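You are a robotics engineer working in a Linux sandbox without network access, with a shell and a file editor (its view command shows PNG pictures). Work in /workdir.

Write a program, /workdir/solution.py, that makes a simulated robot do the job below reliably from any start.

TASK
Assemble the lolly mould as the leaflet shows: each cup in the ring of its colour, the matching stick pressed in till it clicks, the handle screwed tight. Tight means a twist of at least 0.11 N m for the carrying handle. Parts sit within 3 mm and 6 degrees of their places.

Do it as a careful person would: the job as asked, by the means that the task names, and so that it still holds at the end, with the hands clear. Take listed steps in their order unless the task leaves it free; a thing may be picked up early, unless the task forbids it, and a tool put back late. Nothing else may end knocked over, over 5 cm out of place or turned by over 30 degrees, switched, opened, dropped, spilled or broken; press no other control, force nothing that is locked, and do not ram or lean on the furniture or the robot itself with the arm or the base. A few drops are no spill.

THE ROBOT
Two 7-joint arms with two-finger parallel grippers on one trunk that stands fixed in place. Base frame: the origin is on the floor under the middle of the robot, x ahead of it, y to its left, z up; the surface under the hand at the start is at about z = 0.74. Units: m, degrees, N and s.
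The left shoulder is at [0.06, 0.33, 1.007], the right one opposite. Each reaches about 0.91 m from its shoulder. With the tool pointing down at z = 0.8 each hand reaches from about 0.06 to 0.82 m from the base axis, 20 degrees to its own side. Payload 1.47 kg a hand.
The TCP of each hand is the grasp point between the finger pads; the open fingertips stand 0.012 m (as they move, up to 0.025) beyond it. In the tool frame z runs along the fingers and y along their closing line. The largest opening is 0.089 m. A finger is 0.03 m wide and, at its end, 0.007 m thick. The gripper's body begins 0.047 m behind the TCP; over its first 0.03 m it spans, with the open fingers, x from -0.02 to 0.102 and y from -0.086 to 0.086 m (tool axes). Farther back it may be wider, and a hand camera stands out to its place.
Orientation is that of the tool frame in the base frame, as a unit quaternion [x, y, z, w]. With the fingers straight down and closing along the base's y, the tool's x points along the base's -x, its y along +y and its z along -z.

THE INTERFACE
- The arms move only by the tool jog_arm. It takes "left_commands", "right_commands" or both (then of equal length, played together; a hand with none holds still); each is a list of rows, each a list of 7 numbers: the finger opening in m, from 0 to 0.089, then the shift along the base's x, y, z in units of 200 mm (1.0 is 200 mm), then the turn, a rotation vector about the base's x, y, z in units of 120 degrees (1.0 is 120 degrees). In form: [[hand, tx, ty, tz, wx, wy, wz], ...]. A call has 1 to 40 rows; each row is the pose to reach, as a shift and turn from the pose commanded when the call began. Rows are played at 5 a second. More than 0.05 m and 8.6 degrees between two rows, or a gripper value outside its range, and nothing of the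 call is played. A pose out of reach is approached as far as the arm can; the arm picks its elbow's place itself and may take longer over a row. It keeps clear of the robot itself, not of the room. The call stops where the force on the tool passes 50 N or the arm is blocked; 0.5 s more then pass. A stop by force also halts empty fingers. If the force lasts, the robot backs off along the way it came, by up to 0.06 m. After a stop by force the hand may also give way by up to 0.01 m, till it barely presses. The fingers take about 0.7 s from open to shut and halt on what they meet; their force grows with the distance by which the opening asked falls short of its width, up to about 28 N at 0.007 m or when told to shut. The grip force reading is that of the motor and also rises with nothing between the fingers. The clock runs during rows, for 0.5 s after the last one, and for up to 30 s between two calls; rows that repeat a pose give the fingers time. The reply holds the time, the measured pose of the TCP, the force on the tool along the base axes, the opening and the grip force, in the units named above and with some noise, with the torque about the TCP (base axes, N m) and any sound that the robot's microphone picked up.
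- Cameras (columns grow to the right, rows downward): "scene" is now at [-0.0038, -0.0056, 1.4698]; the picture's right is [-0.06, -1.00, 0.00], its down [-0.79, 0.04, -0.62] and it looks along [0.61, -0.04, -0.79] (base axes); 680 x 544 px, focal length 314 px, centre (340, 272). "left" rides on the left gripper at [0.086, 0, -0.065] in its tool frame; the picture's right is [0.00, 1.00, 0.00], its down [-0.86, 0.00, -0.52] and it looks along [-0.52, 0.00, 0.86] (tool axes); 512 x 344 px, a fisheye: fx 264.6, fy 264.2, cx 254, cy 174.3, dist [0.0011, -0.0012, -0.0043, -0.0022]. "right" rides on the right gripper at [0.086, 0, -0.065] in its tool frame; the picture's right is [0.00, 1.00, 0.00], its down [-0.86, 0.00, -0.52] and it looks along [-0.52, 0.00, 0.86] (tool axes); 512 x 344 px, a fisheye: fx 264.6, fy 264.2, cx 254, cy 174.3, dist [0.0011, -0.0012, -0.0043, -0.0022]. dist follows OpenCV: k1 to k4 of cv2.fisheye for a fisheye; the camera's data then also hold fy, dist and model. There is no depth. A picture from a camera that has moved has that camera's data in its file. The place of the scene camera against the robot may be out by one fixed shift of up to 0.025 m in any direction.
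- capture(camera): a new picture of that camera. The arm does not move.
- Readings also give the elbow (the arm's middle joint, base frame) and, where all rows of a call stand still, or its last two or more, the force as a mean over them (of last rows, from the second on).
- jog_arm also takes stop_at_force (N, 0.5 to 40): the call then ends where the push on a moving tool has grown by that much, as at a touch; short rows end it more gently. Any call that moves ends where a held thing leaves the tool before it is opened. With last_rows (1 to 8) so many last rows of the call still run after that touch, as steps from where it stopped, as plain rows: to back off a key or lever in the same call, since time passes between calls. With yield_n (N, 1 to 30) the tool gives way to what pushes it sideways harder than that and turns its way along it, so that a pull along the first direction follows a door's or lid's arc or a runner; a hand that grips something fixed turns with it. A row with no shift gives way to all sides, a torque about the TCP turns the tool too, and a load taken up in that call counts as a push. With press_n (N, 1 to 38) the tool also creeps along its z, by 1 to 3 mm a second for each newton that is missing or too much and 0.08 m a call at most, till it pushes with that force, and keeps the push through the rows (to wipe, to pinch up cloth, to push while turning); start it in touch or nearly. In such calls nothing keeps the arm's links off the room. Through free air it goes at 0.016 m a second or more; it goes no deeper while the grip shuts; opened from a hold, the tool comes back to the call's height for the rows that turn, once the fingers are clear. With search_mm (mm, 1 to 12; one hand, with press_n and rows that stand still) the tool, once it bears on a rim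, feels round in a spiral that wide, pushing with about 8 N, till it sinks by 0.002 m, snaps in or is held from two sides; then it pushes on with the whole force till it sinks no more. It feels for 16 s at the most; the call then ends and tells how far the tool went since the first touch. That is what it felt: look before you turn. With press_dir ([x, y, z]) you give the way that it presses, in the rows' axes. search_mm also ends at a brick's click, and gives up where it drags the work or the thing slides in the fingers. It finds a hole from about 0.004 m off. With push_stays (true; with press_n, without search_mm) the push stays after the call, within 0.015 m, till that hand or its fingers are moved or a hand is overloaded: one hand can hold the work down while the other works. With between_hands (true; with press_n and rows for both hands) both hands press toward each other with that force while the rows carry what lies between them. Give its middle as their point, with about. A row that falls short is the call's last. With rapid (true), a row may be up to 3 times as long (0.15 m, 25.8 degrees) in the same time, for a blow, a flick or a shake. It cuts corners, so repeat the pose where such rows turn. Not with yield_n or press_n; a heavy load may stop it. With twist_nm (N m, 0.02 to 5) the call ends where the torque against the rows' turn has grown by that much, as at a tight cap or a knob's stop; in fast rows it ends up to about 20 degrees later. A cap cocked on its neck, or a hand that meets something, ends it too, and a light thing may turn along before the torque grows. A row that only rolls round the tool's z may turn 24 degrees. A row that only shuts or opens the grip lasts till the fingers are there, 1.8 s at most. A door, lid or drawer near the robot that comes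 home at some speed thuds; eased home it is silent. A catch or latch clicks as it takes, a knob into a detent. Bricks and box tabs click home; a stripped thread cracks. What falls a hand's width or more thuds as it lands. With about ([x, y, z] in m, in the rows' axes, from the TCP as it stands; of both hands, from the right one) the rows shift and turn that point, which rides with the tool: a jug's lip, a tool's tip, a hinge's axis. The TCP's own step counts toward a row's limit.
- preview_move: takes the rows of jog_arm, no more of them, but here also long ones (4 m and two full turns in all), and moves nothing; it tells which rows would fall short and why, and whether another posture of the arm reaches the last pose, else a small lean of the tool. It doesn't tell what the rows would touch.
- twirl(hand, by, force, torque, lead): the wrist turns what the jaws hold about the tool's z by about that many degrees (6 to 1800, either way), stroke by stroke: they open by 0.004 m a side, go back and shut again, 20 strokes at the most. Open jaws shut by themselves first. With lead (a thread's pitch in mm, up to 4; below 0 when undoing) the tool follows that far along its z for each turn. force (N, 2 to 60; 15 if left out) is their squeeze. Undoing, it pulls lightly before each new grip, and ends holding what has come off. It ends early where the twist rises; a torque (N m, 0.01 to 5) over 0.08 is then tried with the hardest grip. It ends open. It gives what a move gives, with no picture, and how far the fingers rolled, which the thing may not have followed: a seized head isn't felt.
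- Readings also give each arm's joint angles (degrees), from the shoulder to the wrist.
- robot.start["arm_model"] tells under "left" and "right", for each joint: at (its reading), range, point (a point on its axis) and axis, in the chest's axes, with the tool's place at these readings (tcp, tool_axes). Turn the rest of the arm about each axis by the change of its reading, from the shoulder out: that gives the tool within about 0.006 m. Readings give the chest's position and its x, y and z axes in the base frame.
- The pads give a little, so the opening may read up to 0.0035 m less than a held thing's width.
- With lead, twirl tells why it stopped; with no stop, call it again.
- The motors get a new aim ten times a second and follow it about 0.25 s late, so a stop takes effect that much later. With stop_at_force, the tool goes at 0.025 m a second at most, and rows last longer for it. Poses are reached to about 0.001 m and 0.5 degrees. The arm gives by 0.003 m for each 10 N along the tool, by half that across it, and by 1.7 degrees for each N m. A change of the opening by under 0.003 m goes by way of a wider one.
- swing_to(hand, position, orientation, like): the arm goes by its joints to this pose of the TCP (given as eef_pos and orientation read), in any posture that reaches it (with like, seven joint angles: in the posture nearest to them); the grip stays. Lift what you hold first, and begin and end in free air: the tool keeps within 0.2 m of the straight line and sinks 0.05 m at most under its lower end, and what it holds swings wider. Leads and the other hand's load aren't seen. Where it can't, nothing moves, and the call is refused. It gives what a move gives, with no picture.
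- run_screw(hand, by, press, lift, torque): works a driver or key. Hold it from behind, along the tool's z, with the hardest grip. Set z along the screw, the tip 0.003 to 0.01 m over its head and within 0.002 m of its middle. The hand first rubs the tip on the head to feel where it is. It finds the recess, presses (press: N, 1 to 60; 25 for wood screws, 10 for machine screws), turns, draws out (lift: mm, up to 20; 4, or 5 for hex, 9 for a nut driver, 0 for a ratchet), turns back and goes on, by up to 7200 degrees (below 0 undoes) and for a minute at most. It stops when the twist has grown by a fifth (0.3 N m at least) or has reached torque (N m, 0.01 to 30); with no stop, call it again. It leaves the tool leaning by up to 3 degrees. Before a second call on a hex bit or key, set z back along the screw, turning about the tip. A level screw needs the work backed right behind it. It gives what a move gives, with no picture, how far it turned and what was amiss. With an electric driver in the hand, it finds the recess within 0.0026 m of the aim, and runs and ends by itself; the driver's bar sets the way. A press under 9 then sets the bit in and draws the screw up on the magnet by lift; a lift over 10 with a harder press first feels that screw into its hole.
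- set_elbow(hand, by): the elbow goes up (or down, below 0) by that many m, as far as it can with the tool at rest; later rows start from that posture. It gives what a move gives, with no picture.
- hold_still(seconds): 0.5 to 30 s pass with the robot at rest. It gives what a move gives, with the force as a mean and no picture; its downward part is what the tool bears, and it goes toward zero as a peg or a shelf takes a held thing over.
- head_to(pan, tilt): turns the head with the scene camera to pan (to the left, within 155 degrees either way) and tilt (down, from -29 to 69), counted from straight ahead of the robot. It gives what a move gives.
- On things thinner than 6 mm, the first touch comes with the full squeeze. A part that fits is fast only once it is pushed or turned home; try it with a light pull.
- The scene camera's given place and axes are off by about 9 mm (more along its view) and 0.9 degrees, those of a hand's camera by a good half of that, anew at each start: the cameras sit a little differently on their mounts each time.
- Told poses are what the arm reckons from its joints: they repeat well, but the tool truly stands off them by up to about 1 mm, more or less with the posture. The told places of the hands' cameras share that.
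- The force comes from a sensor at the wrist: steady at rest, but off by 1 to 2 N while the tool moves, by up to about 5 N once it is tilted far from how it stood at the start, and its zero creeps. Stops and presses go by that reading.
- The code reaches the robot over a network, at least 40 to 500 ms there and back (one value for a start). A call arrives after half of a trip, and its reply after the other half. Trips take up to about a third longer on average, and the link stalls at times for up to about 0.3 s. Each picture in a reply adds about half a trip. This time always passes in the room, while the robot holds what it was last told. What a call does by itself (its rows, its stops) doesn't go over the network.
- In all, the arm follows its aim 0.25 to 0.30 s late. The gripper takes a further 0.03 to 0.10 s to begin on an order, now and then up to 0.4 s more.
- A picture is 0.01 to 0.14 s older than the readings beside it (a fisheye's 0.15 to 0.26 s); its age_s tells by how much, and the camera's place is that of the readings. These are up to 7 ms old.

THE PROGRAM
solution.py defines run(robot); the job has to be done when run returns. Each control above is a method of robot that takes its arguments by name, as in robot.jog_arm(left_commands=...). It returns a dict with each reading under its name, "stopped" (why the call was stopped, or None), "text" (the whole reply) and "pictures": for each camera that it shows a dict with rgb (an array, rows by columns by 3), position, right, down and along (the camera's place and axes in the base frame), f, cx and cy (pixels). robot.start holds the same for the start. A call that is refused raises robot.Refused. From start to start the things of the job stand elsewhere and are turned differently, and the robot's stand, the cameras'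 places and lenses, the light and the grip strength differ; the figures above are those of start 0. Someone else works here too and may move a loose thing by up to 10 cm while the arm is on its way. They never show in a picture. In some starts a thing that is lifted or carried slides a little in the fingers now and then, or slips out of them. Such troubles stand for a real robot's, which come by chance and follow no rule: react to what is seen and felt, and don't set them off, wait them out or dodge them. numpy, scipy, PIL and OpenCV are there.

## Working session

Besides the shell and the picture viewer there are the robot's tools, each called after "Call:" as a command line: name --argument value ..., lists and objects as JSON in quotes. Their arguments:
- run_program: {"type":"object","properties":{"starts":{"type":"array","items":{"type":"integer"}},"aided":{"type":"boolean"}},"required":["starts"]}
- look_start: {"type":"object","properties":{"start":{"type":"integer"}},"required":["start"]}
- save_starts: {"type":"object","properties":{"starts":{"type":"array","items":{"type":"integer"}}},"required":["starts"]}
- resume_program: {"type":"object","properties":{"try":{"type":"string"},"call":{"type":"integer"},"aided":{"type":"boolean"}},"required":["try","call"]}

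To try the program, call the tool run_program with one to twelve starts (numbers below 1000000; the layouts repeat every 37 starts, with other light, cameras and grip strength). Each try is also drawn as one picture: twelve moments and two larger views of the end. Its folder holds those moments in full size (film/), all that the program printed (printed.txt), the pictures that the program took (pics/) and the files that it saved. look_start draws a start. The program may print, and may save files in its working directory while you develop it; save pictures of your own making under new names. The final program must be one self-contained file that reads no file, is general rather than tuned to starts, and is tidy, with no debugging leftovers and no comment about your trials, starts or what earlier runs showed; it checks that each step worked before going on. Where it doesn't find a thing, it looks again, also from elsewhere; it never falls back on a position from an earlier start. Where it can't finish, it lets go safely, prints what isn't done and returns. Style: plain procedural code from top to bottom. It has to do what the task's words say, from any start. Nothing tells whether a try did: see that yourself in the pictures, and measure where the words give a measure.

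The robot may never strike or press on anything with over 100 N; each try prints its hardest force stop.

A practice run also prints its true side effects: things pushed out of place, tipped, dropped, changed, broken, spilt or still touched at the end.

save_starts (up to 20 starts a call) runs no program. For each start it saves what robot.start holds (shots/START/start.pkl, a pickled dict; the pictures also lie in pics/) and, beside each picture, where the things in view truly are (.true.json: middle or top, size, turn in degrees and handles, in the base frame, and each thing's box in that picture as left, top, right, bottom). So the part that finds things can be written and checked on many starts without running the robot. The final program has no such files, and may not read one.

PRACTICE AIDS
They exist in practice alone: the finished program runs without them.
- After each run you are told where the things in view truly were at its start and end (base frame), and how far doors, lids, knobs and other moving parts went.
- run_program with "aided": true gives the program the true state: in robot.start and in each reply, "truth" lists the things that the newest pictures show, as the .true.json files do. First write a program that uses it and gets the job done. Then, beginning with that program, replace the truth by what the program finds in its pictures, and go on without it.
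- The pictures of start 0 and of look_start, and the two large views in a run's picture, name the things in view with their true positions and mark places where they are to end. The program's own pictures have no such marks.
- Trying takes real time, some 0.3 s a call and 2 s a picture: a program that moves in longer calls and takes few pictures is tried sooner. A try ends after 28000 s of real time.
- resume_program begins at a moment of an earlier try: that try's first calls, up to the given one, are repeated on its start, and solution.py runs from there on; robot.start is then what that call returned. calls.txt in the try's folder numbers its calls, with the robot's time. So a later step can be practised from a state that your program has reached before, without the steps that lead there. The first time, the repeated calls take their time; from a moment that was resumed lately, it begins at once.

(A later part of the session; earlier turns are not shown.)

```bash
cd /workdir; cat src/f_task.py
```

```text
# ---------------------------------------------------------------- looking

def look(job, hand):
    """A new view from a hand's camera."""
    picture = job["robot"].capture(camera=hand)["pictures"][hand]
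    if hand not in job["cameras"]:
        job["cameras"][hand] = {"cast": colour_cast(picture["rgb"]), "error": np.zeros(6)}
    origin, axes = hand_pose(job, hand)
    fingers = [origin + box_points(*box, 0.005).reshape(-1, 3) @ axes.T
               for box in finger_boxes(job["readings"][hand + "_finger_gap"])]
    return make_view(picture, job["cameras"][hand], fingers)


def holds(job, hand):
    return bool(job["load"]) and job["load"]["hand"] == hand


def past_load(job, hand, view):
    """The view without the part that this hand holds."""
    if not holds(job, hand):
        return view
    lumps = bulk(job["load"]["name"], compose(hand_pose(job, hand), job["load"]["held"]))
    return masked({**view, "fingers": view["fingers"] + lumps})


def look_over(job, stations):
    """Views from both hands as they pass over the table side by side."""
    views = []
    for hand in HANDS:
        park(job, hand)
        if not holds(job, hand):
            job["opening"][hand] = WIDE_OPEN
    for x, y, lean in stations:
        move(job, {hand: [drawn_in(hand, np.array([x, y - aside, TRAVEL_Z, 0, lean]))]
                   for hand, aside in zip(HANDS, (0, HANDS_APART))}, rest=3)
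        views += [past_load(job, hand, look(job, hand)) for hand in HANDS]
    return views


def look_round(job, hand, point, z):
    """Views of a point from three sides."""
    take_turn(job, hand)
    views = []
    for turn, lean in ((-80, 10), (0, 30), (80, 10)):
        stance = vantage(hand, point, turn, lean, z)
        move(job, {hand: [stance] if views else over_the_top(hand, hand_stance(job, hand), stance)}, rest=3)
        views.append(look(job, hand))
    return views


def stand_shape(job):
    """The pieces of the stand and of the parts that are in it."""
    shape = pieces("stand")
    for name in sorted(job["done"] - {"handle"}):
        offset = home_pose(name, (np.zeros(3), np.eye(3)))[0]
        shape += [(look, offset, profile) for look, _, profile in pieces(name)]
    return shape


def set_stand(job, pose):
    job["things"]["stand"] = pose
    job["things"].update({name: home_pose(name, pose) for name in job["done"]})


def survey_stand(job, views):
    """Find the stand. While it is empty, its rings also tell how each camera sits on its hand."""
    pose, shape = find_stand(carve(views, *WORK_SPACE)), stand_shape(job)
    for hand in HANDS:
        if not holds(job, hand):
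            views = views + look_round(job, hand, along(pose, 0.04), 1.0 if "handle" in job["done"] else 0.95)
    calibrate = not job["done"] and not job["load"]
    pose = fit(shape, pose, views, (0.01, 0.01, 0.01, 4, 4, 5), reaches=(12, 10, 8, 6, 4, 3, 2, 2), calibrate=calibrate)
    if angle_between(pose[1][:, 2], UP) < 1.5:
        level = (np.r_[pose[0][:2], ground(job["board"], pose[0])], spin(np.radians(bearing(pose[1][:, 0])) * UP))
        pose = fit(shape, level, views, (0.01, 0.01, 0.0002, 0.2, 0.2, 5), reaches=(4, 3, 2, 2), calibrate=calibrate)
    views = [masked(view) for view in views]
    if support(shape, pose, views) < STAND_FOUND:
        raise Setback("the stand wasn't found")
    set_stand(job, pose)
    return views


def survey_parts(job, names, views, box):
    """Find parts in a box of space; returns the names of those that aren't seen."""
    volume, things = carve(views, *box), job["things"]
    for name in names:
        kin = [things[other] for other in things if other != name and other.split()[0] == name.split()[0]]
        pose, alike = find_part(name, views, volume, job["board"], home_pose(name, things["stand"]),
                                [along(pose, 0.015) for pose in kin])
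        if alike >= FOUND:
            things[name] = pose
    return [name for name in names if name not in things]


def survey(job):
    """Find the board, the stand and all loose parts afresh, looking farther afield if need be."""
    views = look_over(job, SURVEY)
    job["board"] = find_board(views)
    views = survey_stand(job, views)
    job["board"] = fit(pieces("board"), job["board"], views, (0.01, 0.01, 0.0001, 0.01, 0.01, 2),
                       reaches=(12, 8, 6, 4, 3))
    check_cups(job, views)
    loose = [name for name in (*STICKS, *CUPS, "handle")
             if name not in job["done"] and not (job["load"] and job["load"]["name"] == name)]
    for name in loose:
        job["things"].pop(name, None)
    missing = survey_parts(job, loose, views, WORK_SPACE)
    if missing:
        views += look_over(job, WIDER_SURVEY)
        missing = survey_parts(job, survey_parts(job, missing, views, WORK_SPACE), views, WHOLE_TABLE)
    sticks = [job["things"][name] for name in STICKS if name in loose and name not in missing]
    job["block"] += [column for column in block_columns(job["board"], sticks)
                     if all(np.hypot(*np.subtract(column, known)[:2]) > 0.011 for known in job["block"])]
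    job["surveyed"] = True


def track_part(job, name, view):
    """Where a resting part is now; it has to be near the place where it was last seen."""
    known = job["things"][name]
    play = resting_play(known)
    if name in job["done"]:
        known, play = home_pose(name, track_stand(job, [view])), (0.001, 0.001, 0.004, 0.3, 0.3, 10)
    pose = fit(pieces(name), known, [view], play)
    shift = np.linalg.norm(along(pose, 0.04) - along(known, 0.04))
    if shift > 0.009 or likeness(pieces(name), pose, [view]) < STILL_THERE:
        if not job["turned"]:
            job["done"].discard(name)
        raise Setback(f"the {name} isn't where it was")
    job["things"][name] = pose
    return pose


def track_stand(job, views):
    shape, known = stand_shape(job), job["things"]["stand"]
    pose = fit(shape, known, views, (0.004, 0.004, 0.0002, 0.1, 0.1, 3))
    if support(shape, pose, views) < STAND_FOUND:
        raise Setback("the stand isn't where it was")
    set_stand(job, pose)
    return pose


def track_load(job, view):
    """See whether the held part has slid or swung between the fingers, and if so how it sits now.

    One picture tells little along its line of sight, so the smallest change that explains it wins.
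    """
    load = job["load"]
    shape, tool = bare_pieces(load["name"]), hand_pose(job, load["hand"])
    known = compose(tool, load["held"])
    same = fit(shape, known, [view], (0.0007, 0.0005, 0.0007, 1, 0.7, 1), frame=tool[1], reaches=(5, 4, 3))
    best = support(shape, same, [view], slack=2) + 0.1
    for turn in (0, -10, 10, -20, 20):
        swung = compose(tool, compose((np.zeros(3), spin(np.radians([0, turn, 0]))), relative(tool, known)))
        for slide in (0, -0.006, 0.006, -0.012, 0.012):
            pose = fit(shape, (along(swung, slide), swung[1]), [view], (0.003, 0.0007, 0.003, 1, 4 if turn else 0.5, 1),
                       frame=tool[1], reaches=(8, 6, 4, 3, 3))
            change = (1000 * np.linalg.norm(relative(pose, tool)[0] - relative(known, tool)[0])
                      + angle_between(pose[1][:, 2], known[1][:, 2]))
            merit = support(shape, pose, [view], slack=2) - change / 100
            if merit > best:
                best, load["held"] = merit, relative(tool, pose)


def view_with_load(job):
    """Check the part in the hand, and return the view past it."""
    hand = job["load"]["hand"]
    view = look(job, hand)
    track_load(job, view)
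    return past_load(job, hand, view)


def check_cups(job, views):
    """See that the cups are in their rings; one that isn't has to be found and put in again."""
    for cup, stick in zip(CUPS, STICKS):
        if cup in job["done"] and stick not in job["done"]:
            pose = job["things"][cup]
            if fill(pieces(cup), pose, nearest_views(views, along(pose, 0.06))) < 0.55:
                job["done"].remove(cup)
                job["surveyed"] = False
    job["cups checked"] = job["done"].issuperset(CUPS)


def inspect_cups(job):
    stand = job["things"]["stand"]
    hand = min(HANDS, key=lambda hand: np.linalg.norm(SHOULDER[hand] - stand[0]))
    views = look_round(job, hand, along(stand, 0.08), 0.95)
    track_stand(job, views)
    check_cups(job, views)


# ---------------------------------------------------------------- handling the parts

def reach_for(job, plan):
    """Bring the open fingers round a thing, aiming by a last picture from just above it."""
    name, hand, hold, grasp = plan["name"], plan["hand"], plan["hold"], plan["grasp"]
    known, hover = job["things"][name], max(HOVER_Z, grasp[2] + 0.06)
    job["opening"][hand] = grasp_opening(name, known, hold, grasp)
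    travel(job, hand, at_height(grasp, hover))
    view = look(job, hand)
    pose = track_stand(job, [view]) if name == "stand" else track_part(job, name, view)
    turn = 0 if stands_on_end(known) else wrap(bearing(pose[1][:, 2]) - bearing(known[1][:, 2]))
    grasp = grasp_stance(job, name, pose, hold, grasp[3] + turn, grasp[4])
    go(job, hand, [at_height(grasp, hover), raised(grasp, 0.04)], rest=0)
    if feel_down(job, hand, grasp)[0] > 0.004:
        raise Setback(f"the fingers met something on their way to the {name}")


def pick(job, plan):
    """Grasp a thing; from then on the plan is the job's load."""
    name, hand = plan["name"], plan["hand"]
    reach_for(job, plan)
    opening = job["opening"][hand]
    if abs(set_fingers(job, hand, 0) - grip_width(plan)) > 0.005:
        set_fingers(job, hand, opening)
        raise Setback(f"the fingers didn't close on the {name}")
    job["load"] = {**plan, "held": pinched(hand_pose(job, hand), job["things"][name], plan["hold"])}


def let_go(job):
    """Open the fingers and draw them up off the part."""
    load, job["load"] = job["load"], None
    hand = load["hand"]
    pose = compose(hand_pose(job, hand), load["held"])
    set_fingers(job, hand, grip_width(load) + ROOM_TO_LET_GO)
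    move(job, {hand: [raised(hand_stance(job, hand), 0.05)]}, step=0.015)
    return pose


def aim(job, views):
    """The stance that has the load at its goal, going by the latest views."""
    load = job["load"]
    goal = (home_pose(load["name"], track_stand(job, views))[0], 0) if load["home"] else load["goal"]
    place = place_stance(job, load, goal, load["place"][3])
    as_planned = np.linalg.norm((place - load["place"]) * (1000, 1000, 1000, 1, 1)) < 4
    if not as_planned and place_cost(job, load, place, obstacles(job, [load["name"]])) == np.inf:
        raise Misfit(f"the {load['name']} can't be put in the way it is held now")
    return place


def carry(job):
    """Lift the load and bring it to just over its goal. Returns the stance at the goal."""
    load = job["load"]
    hand, kind = load["hand"], kind_of(load["name"])
    start = hand_stance(job, hand)
    if start[2] < HOVER_Z:
        move(job, {hand: [raised(start, 0.06)]}, step=0.015)
    travel(job, hand, at_height(load["place"], TRAVEL_Z))
    views = [view_with_load(job)]
    place = aim(job, views)
    drop = 0.012 + (ENTRY[kind] - HOME[kind] + (kind == "stick") * 0.051 if load["home"] else 0.02)
    go(job, hand, [at_height(place, max(TRAVEL_Z, place[2] + drop)), raised(place, drop)])
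    views.append(view_with_load(job))
    place = aim(job, views)
    go(job, hand, [raised(place, drop)], rest=1)
    return place


def feel_round(job, place):
    """Lower the load to a stance; while it rests on a rim, try a little to each side. Tells if it got there."""
    hand = job["load"]["hand"]
    for aside in [np.zeros(3)] + [0.0016 * heading(place[3] + turn) for turn in (0, 180, 90, 270, 45, 225, 135, 315)]:
        spot = np.r_[place[:3] + aside, place[3:]]
        if aside.any():
            lifted = raised(hand_stance(job, hand), 0.003)
            move(job, {hand: [lifted, at_height(spot, lifted[2])]}, rest=1)
        short = feel_down(job, hand, raised(spot, -0.004), step=0.0015, force=3)[0] - 0.004
        if not 0.0022 < short < 0.0075:
            break
    return abs(short) <= 0.0022


def lower_in(job, place):
    """Lower a cup into its ring or the handle onto its stud."""
    feel_down(job, job["load"]["hand"], raised(place, 0.008))
    if not feel_round(job, place):
        raise Misfit(f"the {job['load']['name']} didn't go in")


def press_in(job, place):
    """Press a stick into its cup till it clicks, and see by its height that the cup is right down."""
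    name, hand = job["load"]["name"], job["load"]["hand"]
    short, reply = feel_down(job, hand, raised(place, 0.008))
    if short > 0.006 and "snap" not in reply["text"]:
        raise Misfit(f"the {name} missed its cup")
    heard = reply["text"] + feel_down(job, hand, raised(place, -0.006), step=0.002, force=12)[1]["text"]
    if "snap" not in heard:
        heard += call(job, job["robot"].jog_arm, **{hand + "_commands": [[0] * 7] * 3},
                      press_n=18, press_dir=[0, 0, -1], search_mm=3)["text"]
    short = hand_pose(job, hand)[0][2] - place[2]
    came_with_cup = np.linalg.norm(job["things"][name][0] - home_pose(name, job["things"]["stand"])[0]) < 0.01
    if "snap" not in heard and not (came_with_cup and short < 0.002):
        let_go(job)
        raise Setback(f"the {name} didn't click and is to be gripped anew")
    if short > 0.0025:
        move(job, {hand: [raised(hand_stance(job, hand), 0.004)]}, rest=1)
        feel_round(job, place)


def put(job):
    """Bring the load to its goal and leave it there."""
    load = job["load"]
    name, hand = load["name"], load["hand"]
    place = carry(job)
    if not load["home"]:
        feel_down(job, hand, raised(place, 0.008))
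        feel_down(job, hand, raised(place, -0.004), step=0.0015, force=3)
        job["things"][name] = at_rest(name, let_go(job), job["board"])
        return
    if kind_of(name) == "stick":
        press_in(job, place)
    else:
        lower_in(job, place)
    job["done"].add(name)
    job["things"][name] = home_pose(name, job["things"]["stand"])
    let_go(job)


def settle_stand(job):
    """Move the stand by its stud if it hangs over the board's edge or is too far for the handle.

    Returns whether it was moved.
    """
    stand, spot = job["things"]["stand"], stand_spot(job)
    if spot is None or np.hypot(*(spot - stand[0])[:2]) < 0.005 or job["stand moves"] > 2:
        return False
    hold = TIPS["stand"] + tip_reach(width_at("stand", 0))
    blockers, found = obstacles(job, ["stand"]), []
    for hand in HANDS:
        for swing in swings(hand, stand[0]):
            for lean in (0, 12, 24, 36):
                grasp = grasp_stance(job, "stand", stand, hold, swing, lean)
                place = np.r_[grasp[:3] + spot - stand[0], swing, lean]
                opening = grasp_opening("stand", stand, hold, grasp)
                cost = stance_cost(hand, grasp, opening, blockers) + strain(hand, place)
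                if cost < np.inf:
                    found.append({"cost": cost, "name": "stand", "hand": hand, "hold": hold,
                                  "grasp": grasp, "place": place})
    plan = first_workable(job, found)
    if not plan:
        return False
    hand = plan["hand"]
    pick(job, plan)
    start = hand_stance(job, hand)
    high = max(start[2], plan["place"][2]) + 0.014
    move(job, {hand: [at_height(start, high), at_height(plan["place"], high)]}, step=0.008)
    move(job, {hand: [at_height(hand_stance(job, hand), plan["place"][2])]}, step=0.003, rest=2)
    let_go(job)
    job["stand moves"] += 1
    job["surveyed"] = False
    return True


def tighten(job):
    """Screw the handle down till the twist has risen to TIGHT."""
    pose, blockers = job["things"]["handle"], obstacles(job, ["handle"])
    hold = TIPS["handle"] + tip_reach(width_at("handle", 0.1))
    found = []
    for hand in HANDS:
        grasp = np.r_[along(pose, hold), outward(hand, pose[0]), 0]
        found.append({"cost": arm_strain(hand, raised(grasp, 0.05)), "name": "handle", "hand": hand,
                      "hold": hold, "grasp": grasp, "place": grasp})
    plan = first_workable(job, [plan for plan in found if plan["cost"] < np.inf])
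    if not plan:
        raise Setback("no hand reaches the handle from above")
    hand = plan["hand"]
    reach_for(job, plan)
    for _ in range(5):
        reply = call(job, job["robot"].twirl, hand=hand, by=900, force=20, torque=TIGHT, lead=1)
        job["turned"] += abs(reply["fingers rolled"])
        if "twist" in (reply["stopped"] or ""):
            break
    job["opening"][hand] = grip_width(plan) + ROOM_TO_GRASP
    move(job, {hand: [raised(hand_stance(job, hand), 0.05)]}, step=0.015)
    if "twist" not in (reply["stopped"] or ""):
        raise Setback("the handle doesn't get tight")
    if job["turned"] < THREAD_TURN - 700:
        raise Setback("the handle binds before it is down")
    job["tight"] = True


# ---------------------------------------------------------------- the job

def next_parts(job):
    """The parts whose turn it is: first the cups, then the sticks, then the handle."""
    sticks = [stick for stick, cup in zip(STICKS, CUPS) if cup in job["done"]]
    for stage in (CUPS, sticks, ["handle"]):
        names = [name for name in stage if name not in job["done"]]
        if names:
            return names
    return []


def bring_part(job):
    """Take the part that is easiest to handle to its place, or else to a spot that is handier."""
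    if job["load"]:
        names = [job["load"]["name"]]
    else:
        names = [name for name in next_parts(job) if name in job["things"]]
    job["part"] = (names or next_parts(job))[0]
    plan = choose_plan(job, names)
    if not plan:
        job["impasses"] += bool(names)
        raise Setback(f"no way was found to bring in the {job['part']}" if names else f"the {job['part']} isn't seen")
    job["part"], job["impasses"] = plan["name"], 0
    if job["load"]:
        job["load"] = plan
    else:
        pick(job, plan)
    put(job)


def work(job):
    """Do the next step."""
    if not job["surveyed"]:
        survey(job)
    elif job["done"].issuperset(CUPS) and not job["cups checked"]:
        inspect_cups(job)
    elif not next_parts(job):
        tighten(job)
    elif job["load"] or not settle_stand(job):
        bring_part(job)


def leave(job):
    """Set down whatever is still held, and take the hands out of the way."""
    if job["load"]:
        hand = job["load"]["hand"]
        start = hand_stance(job, hand)
        spot = [*free_spots(job, job["load"]["name"], 0.03), start][0]
        stance = drawn_in(hand, np.r_[spot[:2], TRAVEL_Z, start[3:]])
        move(job, {hand: over_the_top(hand, start, stance)})
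        feel_down(job, hand, at_height(stance, BOARD_Z + 0.03))
        let_go(job)
    for hand in HANDS:
        park(job, hand)


def run(robot):
    job = {"robot": robot, "readings": dict(robot.start), "opening": dict.fromkeys(HANDS, WIDE_OPEN),
           "cameras": {}, "board": None, "block": [], "things": {}, "surveyed": False,
           "part": None, "load": None, "done": set(), "cups checked": False, "turned": 0, "tight": False,
           "setbacks": collections.Counter(), "impasses": 0, "stand moves": 0}
    for _ in range(MOST_STEPS):
        if job["tight"] or job["setbacks"][job["part"]] >= MOST_SETBACKS:
            break
        try:
            work(job)
        except (Setback, robot.Refused) as setback:
            print("Setback:", setback)
            job["setbacks"][job["part"]] += 1
            job["surveyed"] = isinstance(setback, Misfit)
            if job["surveyed"]:
                job["load"]["misfits"] += 1
    for _ in range(2):
        try:
            leave(job)
            break
        except (Setback, robot.Refused) as setback:
            print("Setback:", setback)
    undone = [name for name in (*CUPS, *STICKS, "handle") if name not in job["done"]]
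    if job["tight"]:
        print("The mould is assembled and its handle is tight.")
    else:
        print("Not done:", ", ".join(undone) or "the handle isn't tight")
```

```bash
cd /workdir; cat src/a_head.py src/d_motion.py
```

```text
"""Assemble the lolly mould: cups into their rings, sticks into their cups, handle onto its stud.

Units are metres, degrees and newtons in the robot's base frame. A thing's pose is a pair
(origin, axes); the third column of the axes is the thing's own upward axis.
"""
import collections
import functools

import cv2
import numpy as np
from scipy import ndimage
from scipy.spatial import ConvexHull
from scipy.spatial.transform import Rotation

HANDS = ("left", "right")
COLOURS = ("red", "orange", "yellow", "green", "blue", "purple")  # clockwise round the stand
UP = np.array([0.0, 0.0, 1.0])

SHOULDER = {"left": np.array([0.06, 0.33, 1.007]), "right": np.array([0.06, -0.33, 1.007])}
WRIST_BACK = 0.247  # from the TCP to the wrist's bend, along the tool
WRIST_ASIDE = 0.076
LONGEST_STRETCH = 0.64
NEAREST_WRIST = 0.17
UPPER_ARM = 0.298
FOREARM = 0.351
FOREARM_DIP = 12.75  # between the forearm's axis and the line from elbow to wrist
EASY_POSTURE = [0, -15, 0, 118, 0, 77, 0]
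WIDEST_TURN = 135
STEEPEST_LEAN = 56
WIDE_OPEN = 0.089
BODY_BOXES = (((0.02, -0.025, -0.1), (0.102, 0.025, -0.047)),
              ((-0.04, -0.055, -0.13), (0.04, 0.055, -0.077)),
              ((-0.07, -0.05, -0.25), (0.05, 0.05, -0.13)))
TRAVEL_Z = 1.0  # a part that hangs from the hand clears everything
HOVER_Z = 0.9  # the fingers clear everything

# Hue, half-width of the hue band and least saturation of each plastic after white balance.
PAINT = {"red": (-1, 12, 0.42), "orange": (22, 10, 0.58), "yellow": (49, 11, 0.50),
         "green": (130, 35, 0.28), "blue": (220, 22, 0.32), "purple": (275, 26, 0.28)}

# Each hand's camera surveys the table from these (x, y, lean); the right hand keeps to the right.
SURVEY = ((0.48, 0.33, 25), (0.48, 0.11, 25), (0.7, 0.11, 30), (0.7, 0.33, 30))
WIDER_SURVEY = ((0.6, 0.6, 30), (0.35, 0.6, 10), (0.35, 0.33, 5), (0.35, 0.11, 5), (0.4, -0.15, 15), (0.6, -0.15, 30))
HANDS_APART = 0.44
WORK_SPACE = ((0.3, -0.56, 0.744), (0.98, 0.52, 0.888))
WHOLE_TABLE = ((0.14, -0.8, 0.744), (1.06, 0.8, 0.82))
VOXEL = 0.004
FOUND = 0.4  # least likeness of a part that counts as seen
STILL_THERE = 0.33  # the same for a part that is expected at that place
STAND_FOUND = 0.25  # least support of the stand
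LOOSE_PLAY = (0.01, 0.01, 0.01, 10, 10, 10)

TABLE_Z = 0.74
BOARD_Z = 0.748
BOARD_HALF = (0.16, 0.37)
BOARD = ((0.16, 0.37), (-0.16, 0.37), (-0.16, -0.37), (0.16, -0.37))
BLOCK_Z = 0.81  # the top of the drying block
BLOCK_MARGINS = ((-0.027, -0.028, 0), (0.077, 0.028, 0))  # from the sticks in it to its sides

# The parts are turned shapes. A profile lists (radius, height) corners anticlockwise.
STAND_RADIUS = 0.085
RING_CIRCLE = 0.060
CUP_SEAT = 0.008
RING_TOP = 0.063
HUB_TOP = 0.068
STUD_TOP = 0.077
UPPER_RING = ((0.0177, 0.0582), (0.0234, 0.0582), (0.0234, RING_TOP), (0.0177, RING_TOP))
LOWER_RING = ((0.0148, CUP_SEAT), (0.0204, CUP_SEAT), (0.0204, 0.0118), (0.0148, 0.0118))
CUP_HEIGHT = 0.08
CUP = ((0, 0), (0.0129, 0), (0.0177, CUP_HEIGHT), (0, CUP_HEIGHT))
MOUTH_RADIUS = 0.0162
BLADE = ((0, -0.051), (0.0026, -0.05), (0.0026, 0), (0, 0))
CAP = ((0, 0.005), (0.0208, 0.005), (0.0208, 0.009), (0, 0.009))
GRIP = ((0, 0.009), (0.0077, 0.009), (0.0077, 0.0438), (0.0068, 0.0474), (0.0039, 0.0502), (0, 0.051))
ROD = ((0, 0), (0.007, 0), (0.007, 0.088), (0, 0.088))
KNOB = ((0, 0.088), (0.012, 0.088), (0.0148, 0.091), (0.0148, 0.105), (0.012, 0.108), (0, 0.108))

# Heights over the stand's foot: of a part's origin when it is home, and when it is about to enter.
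HOME = {"cup": CUP_SEAT, "stick": 0.083, "handle": 0.073}
ENTRY = {"cup": RING_TOP, "stick": CUP_SEAT + CUP_HEIGHT, "handle": STUD_TOP}

# Gripping: the height on a thing that fingertips reach down to while it stands, the heights on it
# that can be gripped while it lies, and the tilt at which it lies.
TIPS = {"cup": 0.058, "stick": 0.012, "handle": 0.083, "stand": 0.07}
HOLDS = {"cup": (0.068, 0.045, 0.02), "stick": (0.041,), "handle": (0.102, 0.06, 0.025)}
LYING_TILT = {"cup": 86.6, "stick": 71, "handle": 85}
ROOM_TO_GRASP = 0.016
ROOM_TO_LET_GO = 0.009

# Heights and radii of the discs that stand in for a part as an obstacle.
DISCS = {"cup": [(height, 0.013 + height / 16) for height in (0.008, 0.026, 0.044, 0.062, 0.08)],
         "stick": [(-0.048, 0.005), (-0.03, 0.005), (0.009, 0.021), (0.035, 0.008), (0.051, 0.008)],
         "handle": [(height, 0.008) for height in np.arange(0.004, 0.09, 0.012)] + [(0.094, 0.015), (0.108, 0.015)]}

CUPS = [colour + " cup" for colour in COLOURS]
STICKS = [colour + " stick" for colour in COLOURS]
MOST_STEPS = 70
MOST_SETBACKS = 8  # with any one part
TIGHT = 0.22  # N m, twice what the task asks
THREAD_TURN = 2150  # degrees that the handle turns from the stud's first thread to its seat


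class Setback(Exception):
    """A step went otherwise than planned; the robot surveys the table again and plans anew."""


class Misfit(Setback):
    """The part in the hand didn't go in; nothing else has changed."""


# ---------------------------------------------------------------- geometry

def unit(vector):
    return vector / np.linalg.norm(vector)


def spin(vector):
    """Rotation matrix for a rotation vector in radians."""
    return Rotation.from_rotvec(vector).as_matrix()


def heading(angle):
    """Level unit vector that points `angle` degrees to the left of straight ahead."""
    return np.array([np.cos(np.radians(angle)), np.sin(np.radians(angle)), 0.0])


def bearing(vector):
    return np.degrees(np.arctan2(vector[1], vector[0]))


def wrap(angle):
    return (angle + 180) % 360 - 180


def angle_between(a, b):
    return np.degrees(np.arccos(np.clip(np.dot(unit(a), unit(b)), -1, 1)))


def axes_along(axis):
    """Some right-handed axes whose third one is `axis`."""
    axis = unit(np.asarray(axis, float))
    first = unit(np.cross([0, 1.0, 0] if abs(axis[2]) > 0.7 else UP, axis))
    return np.column_stack([first, np.cross(axis, first), axis])


def compose(outer, inner):
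    return outer[0] + outer[1] @ inner[0], outer[1] @ inner[1]


def relative(outer, pose):
    """`pose` as seen from the frame `outer`."""
    return outer[1].T @ (pose[0] - outer[0]), outer[1].T @ pose[1]


def along(pose, height):
    """The point `height` up a thing's own axis."""
    return pose[0] + height * pose[1][:, 2]


def ramp(value, low, high):
    return np.clip((value - low) / (high - low), 0, 1)


def ring_offset(colour):
    return RING_CIRCLE * heading(-60 * COLOURS.index(colour))


def kind_of(name):
    return name.split()[-1]


def pieces(name):
    """The turned pieces of a thing, each as (look, offset, profile)."""
    if name == "stand":
        return [(colour, ring_offset(colour), ring)
                for colour in COLOURS for ring in (UPPER_RING, LOWER_RING)]
    if name == "board":
        return [("white", np.zeros(3), BOARD)]
    if name == "handle":
        return [("black", np.zeros(3), KNOB), ("steel", np.zeros(3), ROD)]
    colour, kind = name.split()
    return [(colour, np.zeros(3), profile) for profile in ([CUP] if kind == "cup" else [CAP, GRIP])]


def bare_pieces(name):
    """The same for a part that stands in nothing, so that a stick shows its blade."""
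    return pieces(name) + [(name.split()[0], np.zeros(3), BLADE)] * (kind_of(name) == "stick")


def width_at(name, height):
    """The width of a part between finger pads that are centred at this height on it."""
    if name == "stand":
        return 0.008
    if kind_of(name) == "cup":
        return 2 * np.interp(height + 0.01, (0, CUP_HEIGHT), (CUP[1][0], CUP[2][0]))
    if kind_of(name) == "stick":
        return 2 * GRIP[1][0]
    return 2 * (KNOB[2][0] if height > 0.08 else ROD[1][0])


def box_points(low, high, spacing):
    """A lattice that fills a box, as an array with one dimension for each of x, y and z."""
    ticks = [np.linspace(a, b, round((b - a) / spacing) + 1) for a, b in zip(low, high)]
    return np.stack(np.meshgrid(*ticks, indexing="ij"), axis=-1)


def tip_reach(gap):
    """How far the fingertips stand beyond the TCP; they swing forward as they shut."""
    return np.sqrt(0.055 ** 2 - (gap / 2 - 0.009) ** 2) - 0.03


def finger_boxes(gap):
    """Boxes round both fingers and their links, in the tool's frame."""
    inner, tip = gap / 2, tip_reach(gap)
    boxes = [((-0.015, inner, tip - 0.014), (0.015, inner + 0.008, tip)),
             ((-0.015, inner, tip - 0.038), (0.015, inner + 0.013, tip - 0.014)),
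             ((-0.019, inner, tip - 0.054), (0.019, inner + 0.024, tip - 0.038)),
             ((-0.019, inner - 0.012, tip - 0.085), (0.019, inner + 0.041, tip - 0.054))]
    return boxes + [((a[0], -b[1], a[2]), (b[0], -a[1], b[2])) for a, b in boxes]


# ---------------------------------------------------------------- moving the hands
# A stance is (x, y, z, swing, lean): the TCP, the bearing of the hand's camera side, and how far
# the fingers point that way instead of straight down. The closing line is always level.

def tool_pose(stance):
    out, lean = heading(stance[3]), np.radians(stance[4])
    x = np.cos(lean) * out + np.sin(lean) * UP
    z = np.sin(lean) * out - np.cos(lean) * UP
    return np.array(stance[:3], float), np.array([x, heading(stance[3] - 90), z]).T


def hand_pose(job, hand):
    readings = job["readings"]
    return (np.array(readings[hand + "_eef_pos"], float),
            Rotation.from_quat(readings[hand + "_orientation"]).as_matrix())


def outward(hand, point):
    """Bearing of a point from that hand's shoulder; the last joint is mid-range at this swing."""
    return bearing(point[:3] - SHOULDER[hand])


def hand_stance(job, hand):
    point, axes = hand_pose(job, hand)
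    joints = job["readings"][hand + "_joint angles"]
    roll = joints[6] + joints[4] * np.cos(np.radians(joints[5]))
    near = outward(hand, point) + roll * np.sign(SHOULDER[hand][1])
    swing = near + wrap(bearing(axes[:, 1]) + 90 - near)
    return np.r_[point, swing, np.degrees(np.arctan2(axes[2, 0], -axes[2, 2]))]


def at_height(stance, z):
    return np.r_[stance[:2], z, stance[3:]]


def raised(stance, by):
    return at_height(stance, stance[2] + by)


def arm_strain(hand, stance):
    """How awkward a stance is for the arm: 0 if easy, infinite if out of reach.

    The arm must be neither stretched nor folded up, and its wrist must stay bent the usual way,
    since it locks where the tool comes into line with the forearm.
    """
    point, axes = tool_pose(stance)
    tool = axes[:, 2]
    wrist = point - WRIST_BACK * tool - SHOULDER[hand]
    ahead = heading(bearing(wrist))
    wrist = wrist - WRIST_ASIDE * unit(ahead - (ahead @ tool) * tool)
    stretch = np.linalg.norm(wrist)
    turn = abs(stance[3] - outward(hand, point))
    if (stretch > LONGEST_STRETCH or np.hypot(*wrist[:2]) < NEAREST_WRIST
            or turn > WIDEST_TURN + 5 or abs(stance[4]) > STEEPEST_LEAN):
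        return np.inf
    at_wrist = np.arccos((FOREARM ** 2 + stretch ** 2 - UPPER_ARM ** 2) / (2 * FOREARM * stretch))
    slope = np.arcsin(wrist[2] / stretch) - at_wrist - np.radians(FOREARM_DIP)
    ahead, left = heading(bearing(wrist)), heading(bearing(wrist) + 90)
    bend = angle_between(tool, np.cos(slope) * ahead + np.sin(slope) * UP)
    twist = abs(bearing([tool @ (np.sin(slope) * ahead - np.cos(slope) * UP), tool @ left]))
    if bend < 10 or twist > 135:
        return np.inf
    return (ramp(stretch, LONGEST_STRETCH - 0.03, LONGEST_STRETCH) + 2 * ramp(bend, 30, 10)
            + 2 * ramp(twist, 70, 135) + (turn / WIDEST_TURN) ** 4)


def strain(hand, stance, top=TRAVEL_Z):
    """The arm's strain at a stance and on the way straight down to it from the height `top`."""
    return max(arm_strain(hand, stance), arm_strain(hand, at_height(stance, top)))


def drawn_in(hand, stance):
    """The stance, moved toward the middle of the arm's range till it is within easy reach."""
    middle = SHOULDER[hand][:2] + 0.45 * heading(outward(hand, stance))[:2]
    choices = [np.r_[stance[:2] + share * (middle - stance[:2]), stance[2:]] for share in np.linspace(0, 1, 21)]
    return next((choice for choice in choices if arm_strain(hand, choice) < 2), choices[-1])


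def vantage(hand, point, turn, lean, z):
    """A stance at height z from which the hand's camera sees the point."""
    swing = outward(hand, point) + turn
    back = (z + 0.08 - point[2]) * np.tan(np.radians(lean - 36)) + 0.086 * np.cos(np.radians(lean))
    return drawn_in(hand, np.r_[(point - back * heading(swing))[:2], z, swing, lean])


def call(job, control, **arguments):
    """Use one of the robot's controls, keep its readings and see that the load is still held."""
    reply = control(**arguments)
    job["readings"].update(reply)
    load = job["load"]
    if load and reply[load["hand"] + "_finger_gap"] < 0.4 * grip_width(load):
        job["load"] = None
        raise Setback(f"the {load['name']} slipped out of the fingers")
    return reply


def rows_to(job, hand, stances):
    point, axes = hand_pose(job, hand)
    return [[job["opening"][hand], *(goal[0] - point) / 0.2,
             *Rotation.from_matrix(goal[1] @ axes.T).as_rotvec(degrees=True) / 120]
            for goal in map(tool_pose, stances)]


def path(start, stops, step, turn=7.8):
    """Stances, one for each row, along straight lines from `start` through the stops."""
    stances = []
    for stop in stops:
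        change = stop - start
        count = int(max(np.linalg.norm(change[:3]) / step, np.hypot(*change[3:]) / turn) + 0.999)
        stances += [start + change * (k + 1) / count for k in range(count)]
        start = stop
    return stances


def move(job, routes, step=0.04, rest=0, **limits):
    """Take hands through their stops. Returns the last reply, with the texts of all calls."""
    paths = {hand: path(hand_stance(job, hand), stops, step) or stops[-1:] for hand, stops in routes.items()}
    length = max(map(len, paths.values())) + rest
    paths = {hand: way + way[-1:] * (length - len(way)) for hand, way in paths.items()}
    text = ""
    for rows in np.array_split(range(length), 1 + length // 22):
        commands = {hand + "_commands": rows_to(job, hand, [way[k] for k in rows])
                    for hand, way in paths.items()}
        reply = call(job, job["robot"].jog_arm, **commands, **limits)
        text += reply["text"]
        if reply["stopped"] or any(misses(job, hand, way[rows[-1]]) for hand, way in paths.items()):
            break
    return {**reply, "text": text}


def misses(job, hand, stance):
    point, axes = relative(tool_pose(stance), hand_pose(job, hand))
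    return np.linalg.norm(point) > 0.012 or Rotation.from_matrix(axes).magnitude() > np.radians(4)


def go(job, hand, stops, rest=3):
    """Move through free air and come to rest, as pictures lag behind the readings."""
    reply = move(job, {hand: stops}, rest=rest)
    if reply["stopped"] or misses(job, hand, stops[-1]):
        raise Setback(f"the {hand} hand didn't get there: {reply['stopped'] or 'out of reach'}")


def feel_down(job, hand, stance, step=0.005, force=5):
    """Go to a stance unless something is in the way. Returns the height left, and the reply."""
    reply = move(job, {hand: [stance]}, step=step, rest=1, stop_at_force=force)
    return hand_pose(job, hand)[0][2] - stance[2], reply


def set_fingers(job, hand, opening):
    """Open or shut the fingers where they are, and return the gap that they reach."""
    job["opening"][hand] = opening
    reply = call(job, job["robot"].jog_arm, **{hand + "_commands": [[opening] + [0] * 6] * 2})
    return reply[hand + "_finger_gap"]


def way_up(hand, stance):
    """The stops from a stance up to the travelling height; a stretched arm draws back as it rises."""
    top = at_height(stance, max(stance[2], TRAVEL_Z))
    if arm_strain(hand, top) < np.inf or arm_strain(hand, drawn_in(hand, top)) == np.inf:
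        return [top]
    return [at_height(stance, max(stance[2], HOVER_Z)), drawn_in(hand, top)]


def over_the_top(hand, start, stance):
    """The stops that lead from one stance to another by way of the travelling height."""
    return way_up(hand, start) + way_up(hand, stance)[::-1] + [stance]


def parked(hand):
    point = np.array([0.33, 0.6 * np.sign(SHOULDER[hand][1]), 1.05])
    return np.r_[point, outward(hand, point), 0]


def park(job, hand):
    """Take a hand to its own side, and bring the arm back into an easy posture there."""
    stance = parked(hand)
    if misses(job, hand, stance):
        move(job, {hand: over_the_top(hand, hand_stance(job, hand), stance)})
    drift = abs(np.subtract(job["readings"][hand + "_joint angles"], EASY_POSTURE))
    if misses(job, hand, stance) or drift[1:].max() > 30:
        call(job, job["robot"].swing_to, hand=hand, position=list(stance[:3]), like=EASY_POSTURE,
             orientation=list(Rotation.from_matrix(tool_pose(stance)[1]).as_quat()))


def take_turn(job, hand):
    """Clear the way for one hand, and unwind its arm if the elbow has drifted or the wrist flipped."""
    park(job, HANDS[1 - HANDS.index(hand)])
    joints = job["readings"][hand + "_joint angles"]
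    if max(abs(joints[1]), abs(joints[2])) > (100 if job["load"] else 60) or abs(joints[4]) > 140 or joints[5] < 0:
        park(job, hand)


def travel(job, hand, stance):
    go(job, hand, over_the_top(hand, hand_stance(job, hand), stance))


def can_visit(job, hand, stances):
    """Whether the arm, from its present posture, can go down to each of the stances in turn."""
    start = hand_stance(job, hand)
    stops = [stop for pair in zip([start, *stances], stances) for stop in over_the_top(hand, *pair)]
    rows = rows_to(job, hand, path(start, stops, step=0.4, turn=40))
    reply = job["robot"].preview_move(**{hand + "_commands": rows})
    return "every row is in reach" in reply
```

```bash
cd /workdir; ls runs; ls runs/*012* | head; cat lg.sh; cat overlay.py; cat dev.py
```

```text
003_start17
004_start0
005_start0
006_start0
007_start0
007_start17
008_start0
009_start1
009_start11
009_start12
009_start13
009_start17
009_start18
009_start2
009_start21
009_start23
009_start4
009_start7
009_start8
010_start0
010_start12
010_start2
010_start9
011_start0
011_start1
011_start12
011_start13
011_start14
011_start17
011_start18
011_start19
011_start2
011_start23
011_start7
011_start8
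012_start10
012_start11
012_start15
012_start16
012_start18
012_start20
012_start21
012_start23
012_start3
012_start4
012_start5
012_start6
runs/012_start10:
calls.txt
events.pkl
film
film.png
log.txt
pics
printed.txt
solution.py

#!/bin/bash
# lg.sh dir [pattern] : compact log
sed -E 's/(left|right) joints allow a turn about the tool.s z of: \[[^]]*\]( \| )?//g; s/\{.stopped.: None, .every row.*//; s/np.float64//g; s/array//g; s/ +/ /g; s/stopped in row [0-9]+ \((left|right) hand\): the force on the tool changed by as much as was asked[^|]*/FSTOP/; s/\{.stop_at_force.: ([0-9]+)\}/sf\1/; s/jog_a //; s/.goal.:.*//' $1/log.txt | grep -E "${2:-.}" | cut -c1-${3:-240}


# ======== DEV OVERLAY (not part of the final program)
import pickle, time as _time, traceback as _tb
_L=open('log.txt','w'); _EV=[]; _T={}; _N=[0]; _J=[None]
np.set_printoptions(precision=4,suppress=True,linewidth=250)
def _log(*a): print(*a,file=_L,flush=True)
_TN={'stand':'lolly stand','handle':'carrying handle',**{f'{c} {k}':f'{c} lolly {k}' for c in COLOURS for k in('stick','cup')}}
_MID={'stand':.0385,'cup':.04,'stick':0,'handle':.054}
def _truth(r):
    t=r.get('truth')
    if t:
        for a in (t['things'] if isinstance(t,dict) else t): _T[a['name']]={**a,'n':_N[0]}
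def _err(name,pose):
    t=_T.get(_TN[name]); c=along(pose,_MID[kind_of(name)]); s=f"{c} tilt {angle_between(pose[1][:,2],UP):.1f}"
    if t: s+=f" ERR{'' if t['n']==_N[0] else '(old)'} {((c-t['centre'])*1000).round(1)} ttilt {t['tilt']}"
    return s
class _R:
    def __init__(s,r): s.r=r; s.start=r.start; s.Refused=r.Refused; _truth(r.start); s.k=0
    def __getattr__(s,name):
        def f(**kw):
            s.k+=1
            try: r=getattr(s.r,name)(**kw)
            except s.Refused as e: _log(f'  #{s.k} {name} REFUSED',e); raise
            if name=='capture':
                _N[0]+=1; _truth(r); j=_J[0]
                _EV.append(dict(n=_N[0],k=s.k,hand=kw['camera'],tool=hand_pose(j,kw['camera']),gap=j['readings'][kw['camera']+'_finger_gap'],things=dict(j['things']),load=j['load'] and dict(j['load']),done=set(j['done']),cams={h:{k:v.copy() for k,v in c.items()} for h,c in j['cameras'].items()},T=dict(_T),board=j['board']))
                pickle.dump(_EV,open('events.pkl','wb')); _log(f'  #{s.k} pic {_N[0]} {kw["camera"]}'); return r
            std=('left joints','right joints','clock','left_','right_','chest','head','the commanded')
            extra=' | '.join(l for l in r['text'].split('\n') if not l.startswith(std))[:400]
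            if name=='preview_move': _log(f'  #{s.k} preview',list(kw),extra); return r
            hs=[h for h in HANDS if h+'_commands' in kw or kw.get('hand')==h]
            o={k:v for k,v in kw.items() if not k.endswith('_commands') and k not in('position','orientation','like','hand')}
            for h in hs: _log(f"  #{s.k} t{r['clock']:.0f} {name[:5]} {h[0]} n{len(kw.get(h+'_commands',[]))} {o or ''} p{r[h+'_eef_pos']} F{r[h+'_wrist_force']} T{r[h+'_wrist_torque'][2]} g{r[h+'_finger_gap']} e{r[h+'_elbow'][2]:.2f} j{[round(a) for a in r[h+'_joint angles']]}",extra)
            return r
        return f
def _wrap(name,after=None,before=None):
    g=globals()[name]
    def f(*a,**k):
        if before: before(*a,**k)
        r=g(*a,**k)
        if after: after(r,*a,**k)
        return r
    globals()[name]=f
_last={}
def _keep(n):
    def f(r,*a,**k): _last.setdefault(n,[]).append(r); del _last[n][:-40]
    return f
_wrap('likeness',_keep('like')); _wrap('support',_keep('sup'))
def _sv(r,job):
    _log('SURVEY cams',{h:(c['error']*1000).round(1) for h,c in job['cameras'].items()},'board',job['board'][0],round(bearing(job['board'][1][:,0]),1),_T.get('white backdrop board',{}).get('centre'),_T.get('white backdrop board',{}).get('yaw'))
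    for n,p in job['things'].items(): _log('   ',n,_err(n,p))
_wrap('survey',_sv)
_wrap('survey_stand',lambda r,job,v:_log('STAND sup',round(_last['sup'][-1],2)))
_wrap('find_part',lambda r,n,*a:_log('   find',n,round(r[1],2),r[0] and r[0][0]))
_wrap('track_part',lambda r,job,n,v:_log('TRACK',n,round(_last['like'][-1],2),_err(n,r)))
_wrap('track_stand',lambda r,job,v:_log('TSTAND',round(_last['sup'][-1],2),_err('stand',r),'yaw',round(bearing(r[1][:,0]),1),_T.get('lolly stand',{}).get('yaw')))
def _tl0(job,v): _last['held']=job['load']['held']
def _tl(r,job,v):
    l=job['load']; t=hand_pose(job,l['hand']); a,b=_last['held'],l['held']
    _log('LOAD',l['name'],'like',round(_last['sup'][-26],2),round(max(_last['sup'][-25:]),2),'moved',((b[0]-a[0])*1000).round(1),'axis',b[1][:,2].round(3),_err(l['name'],compose(t,b)),'| prior',_err(l['name'],compose(t,a)).split('ERR')[-1])
_wrap('track_load',_tl,_tl0)
_wrap('first_workable',lambda p,job,f:_log('PLAN',len(f),p and {k:(round(v,2) if k=='cost' else v) for k,v in p.items() if k not in('held',)}))
_wrap('aim',lambda r,job,v:_log('AIM',r))
def _cc0(job,v): _last['fill']=[]
_wrap('fill',_keep('fill')); _wrap('check_cups',lambda r,job,v:_log('CUPCHECK',np.round(_last['fill'],2)),_cc0)
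def _w0(job): _J[0]=job; _log('WORK',''.join(sorted(n[0].upper() if 'stick' in n else n[0] for n in job['done'])),f'cpu {_time.process_time():.0f}')
_wrap('work',None,_w0)
def _si(s,*a): Exception.__init__(s,*a); _log('SETBACK',*a,'last like',_last.get('like',[0])[-1],'sup',_last.get('sup',[0])[-1])
Setback.__init__=_si
_run=run
def run(robot):
    import os; _log('CWD',os.getcwd())
    try: _run(_R(robot))
    except Exception: _log(_tb.format_exc()); raise
import numpy as np, json, cv2, pickle, glob
from PIL import Image
np.set_printoptions(precision=4,suppress=True,linewidth=200)
def load(f):
    f=f.replace('.png','')
    d=json.load(open(f+'.json')); d={k:(np.array(v) if isinstance(v,list) else v) for k,v in d.items()}
    d['rgb']=np.array(Image.open(f+'.png').convert('RGB')); return d
def truth(i):
    T={}
    for c in ('scene','left','right'):
        for t in json.load(open(f'shots/{i}/pics/000_{c}.true.json'))['things']: T[t['name']]=t
    return T
def src(*names):
    g={}
    exec('\n'.join(open(f).read() for f in sorted(glob.glob('/workdir/src/*.py')) if not names or f.split('/')[-1][0] in names),g)
    return g
COL=("red", "orange", "yellow", "green", "blue", "purple")
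TN={'stand':'lolly stand','handle':'carrying handle',**{f'{c} {k}':f'{c} lolly {k}' for c in COL for k in('stick','cup')}}
MID={'stand':.0385,'cup':.04,'stick':0,'handle':.054}
def events(d):
    E=pickle.load(open(d+'/events.pkl','rb')); fs=[f for f in sorted(glob.glob(d+'/pics/*.png')) if not f.split('/')[-1].startswith('000')]
    for e,f in zip(E,fs): e['file']=f; assert e['hand'] in f,(e['hand'],f)
    for e in E: e['cams']=e['cams'] if len(e['cams'])==2 and np.any(e['cams']['left']['error']) else E[min(15,len(E)-1)]['cams']
    return E
def view_of(g,e):
    o,A=e['tool']; fing=[o+g['box_points'](*b,.005).reshape(-1,3)@A.T for b in g['finger_boxes'](e['gap'])]
    return g['make_view'](load(e['file']),e['cams'][e['hand']],fing)
def draw(g,view,things,scale=3,reach=2,box=None,mask=True):
    im=cv2.resize(np.clip(view['rgb']*220,0,255).astype(np.uint8),None,fx=scale,fy=scale,interpolation=cv2.INTER_CUBIC)
    if mask:
        cs,_=cv2.findContours(cv2.resize(view['open'],None,fx=scale,fy=scale,interpolation=0),cv2.RETR_LIST,cv2.CHAIN_APPROX_SIMPLE); cv2.drawContours(im,cs,-1,(0,160,0),1)
    for n,pose in things:
        m=g['match'](g['pieces'](n) if isinstance(n,str) else n,pose,view,reach)
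        if not len(m[0]): continue
        uv=g['project'](view,m[0])[0]
        for (u,v),o,c in zip(uv,m[3],m[4]):
            cv2.circle(im,(int((u+.5)*scale*8),int((v+.5)*scale*8)),8,(0,255,255) if c>.3 and abs(o)<1 else (255,0,255),-1,cv2.LINE_AA,3)
    if box: im=im[box[1]*scale:box[3]*scale,box[0]*scale:box[2]*scale]
    return im
def tile(ims,cols,out):
    h=max(i.shape[0] for i in ims); w=max(i.shape[1] for i in ims)
    W=np.zeros((h*((len(ims)+cols-1)//cols),w*min(cols,len(ims)),3),np.uint8)
    for k,i in enumerate(ims): W[k//cols*h:k//cols*h+i.shape[0],k%cols*w:k%cols*w+i.shape[1]]=i
    Image.fromarray(W).save(out)
```

```bash
cd /workdir; ./lg.sh runs/012_start20 'PLAN|LOAD|SETBACK|WORK|CUPCHECK|TRACK' 260 | grep -n "" | sed -n 1,200p | cut -c1-270 | grep -v "^.*PLAN 0" | awk '/blue cup|orange|SETBACK|CUPCHECK/'
```

```text
2:CUPCHECK []
6:CUPCHECK []
23:PLAN 179 {'cost': (0.53), 'name': 'orange cup', 'hand': 'left', 'grasp': ([ 0.7175, 0.118 , 0.8328, -2.8701, 12. ]), 'hold': (0.08489504719153411), 'misfits': 0, 'place': ([ 0.6505, 0.0443, 0.841 , -70.8172, 12.0118]), 
24:TRACK orange cup 0.81 [0.7168 0.1182 0.7878] tilt 0.0 ERR [-1.2 0.2 -0.2] ttilt 0
25:LOAD orange cup like 0.46 0.5 moved [0. 0. 0.] axis [ 0.211 -0. -0.978] [0.6507 0.0442 0.9547] tilt 0.3 ERR [-0.3 1.2 -0.3] ttilt 0 | prior [-0.3 1.2 -0.3] ttilt 0
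26:LOAD orange cup like 0.47 0.56 moved [0. 0. 0.] axis [ 0.211 -0. -0.978] [0.6501 0.0444 0.8634] tilt 0.2 ERR [-0.9 1.4 -0.6] ttilt 0 | prior [-0.9 1.4 -0.6] ttilt 0
33:PLAN 42 {'cost': (2.61), 'name': 'blue cup', 'hand': 'left', 'grasp': ([ 0.7935, 0.0223, 0.8342, 7.2452, 36. ]), 'hold': (0.08648199992281741), 'misfits': 0, 'place': ([ 0.5628, 0.1262, 0.8424, 37.9399, 36.0001]), 
34:TRACK blue cup 0.79 [0.7938 0.0227 0.7877] tilt 0.0 ERR [-0.2 0.7 -0.3] ttilt 0
35:LOAD blue cup like 0.5 0.8 moved [11.9 -0.1 5.5] axis [ 0.444 -0.011 -0.896] [0.5672 0.13 0.9559] tilt 9.9 ERR [4.2 4. 0.9] ttilt 1 | prior [-0.3 -0.2 -1.1] ttilt 1
36:LOAD blue cup like 0.47 0.67 moved [0. 0. 0.] axis [ 0.444 -0.011 -0.896] [0.5626 0.1275 0.8623] tilt 0.6 ERR [ 4.6 4.5 -0.7] ttilt 10 | prior [ 4.6 4.5 -0.7] ttilt 10
37:SETBACK the blue cup didn't go in last like 0.7947755570355508 sup 0.5353957945065968
39:PLAN 3 {'cost': (4.55), 'name': 'blue cup', 'hand': 'left', 'grasp': ([ 0.5653, 0.1266, 0.8968, 37.8991, 26.4779]), 'hold': (0.08648199992281741), 'misfits': 1, 'place': ([ 0.5646, 0.1271, 0.8414, 37.9411, 26.3889]), 
40:LOAD blue cup like 0.42 0.93 moved [-13.8 0.1 -6.4] axis [ 0.609 -0.012 -0.793] [0.5573 0.121 0.9531] tilt 11.0 ERR [-0.7 -0. -1.9] ttilt 11 | prior [ 5.2 4.6 -0.8] ttilt 11
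41:LOAD blue cup like 0.87 0.87 moved [0. 0. 0.] axis [ 0.609 -0.012 -0.793] [0.5622 0.127 0.8629] tilt 0.7 ERR [ 0.2 -0. -2.1] ttilt 0 | prior [ 0.2 -0. -2.1] ttilt 0
43:CUPCHECK [0.92 0.96 0.9 0.82 0.82 0.74]
60:PLAN 472 {'cost': (0.45), 'name': 'orange stick', 'hand': 'right', 'grasp': ([ 0.6 , -0.1863, 0.8495, 29.9 , 12. ]), 'hold': (0.039557335377038705), 'misfits': 0, 'place': ([ 0.6503, 0.0432, 0.8706, 32.3024, 11.9782]), 
61:TRACK orange stick 0.68 [ 0.5997 -0.1876 0.81 ] tilt 0.0 ERR [-1.3 -0.6 -0. ] ttilt 0
62:LOAD orange stick like 0.4 0.69 moved [-1.2 0.4 0.2] axis [ 0.32 -0.005 -0.948] [0.649 0.0415 0.9604] tilt 6.4 ERR [-3. -2.5 -0.6] ttilt 0 | prior [-2.3 -1.5 -0.1] ttilt 0
63:LOAD orange stick like 0.2 0.39 moved [ 3.2 0. -5.6] axis [ 0.316 -0.006 -0.949] [0.6514 0.0444 0.9053] tilt 0.2 ERR [-1.6 -0.6 5.3] ttilt 6 | prior [-2.8 -1.3 -1. ] ttilt 6
64:SETBACK the orange stick can't be put in the way it is held now last like 0.6845950322647065 sup 0.5791530686447716
69:SETBACK no way was found to bring in the orange stick last like 0.6845950322647065 sup 0.5791530686447716
71:CUPCHECK [1. 0.93 0.89]
74:PLAN 3 {'cost': (6.44), 'name': 'orange stick', 'hand': 'right', 'grasp': ([ 0.3299, -0.5998, 1.0504, -45.178 , 0. ]), 'hold': (0.039557335377038705), 'misfits': 1, 'place': ([ 0.6471, 0.0437, 0.8646, 17.3615, 18.4424]), 
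75:LOAD orange stick like 0.64 0.71 moved [0. 0. 0.] axis [ 0.316 -0.006 -0.949] [0.6506 0.0442 0.9657] tilt 0.3 ERR [-1.4 0.2 4.7] ttilt 7 | prior [-1.4 0.2 4.7] ttilt 7
76:LOAD orange stick like 0.3 0.36 moved [0. 0. 0.] axis [ 0.316 -0.006 -0.949] [0.6506 0.0439 0.8994] tilt 0.6 ERR [-1.4 -0.1 4.4] ttilt 7 | prior [-1.4 -0.1 4.4] ttilt 7
```

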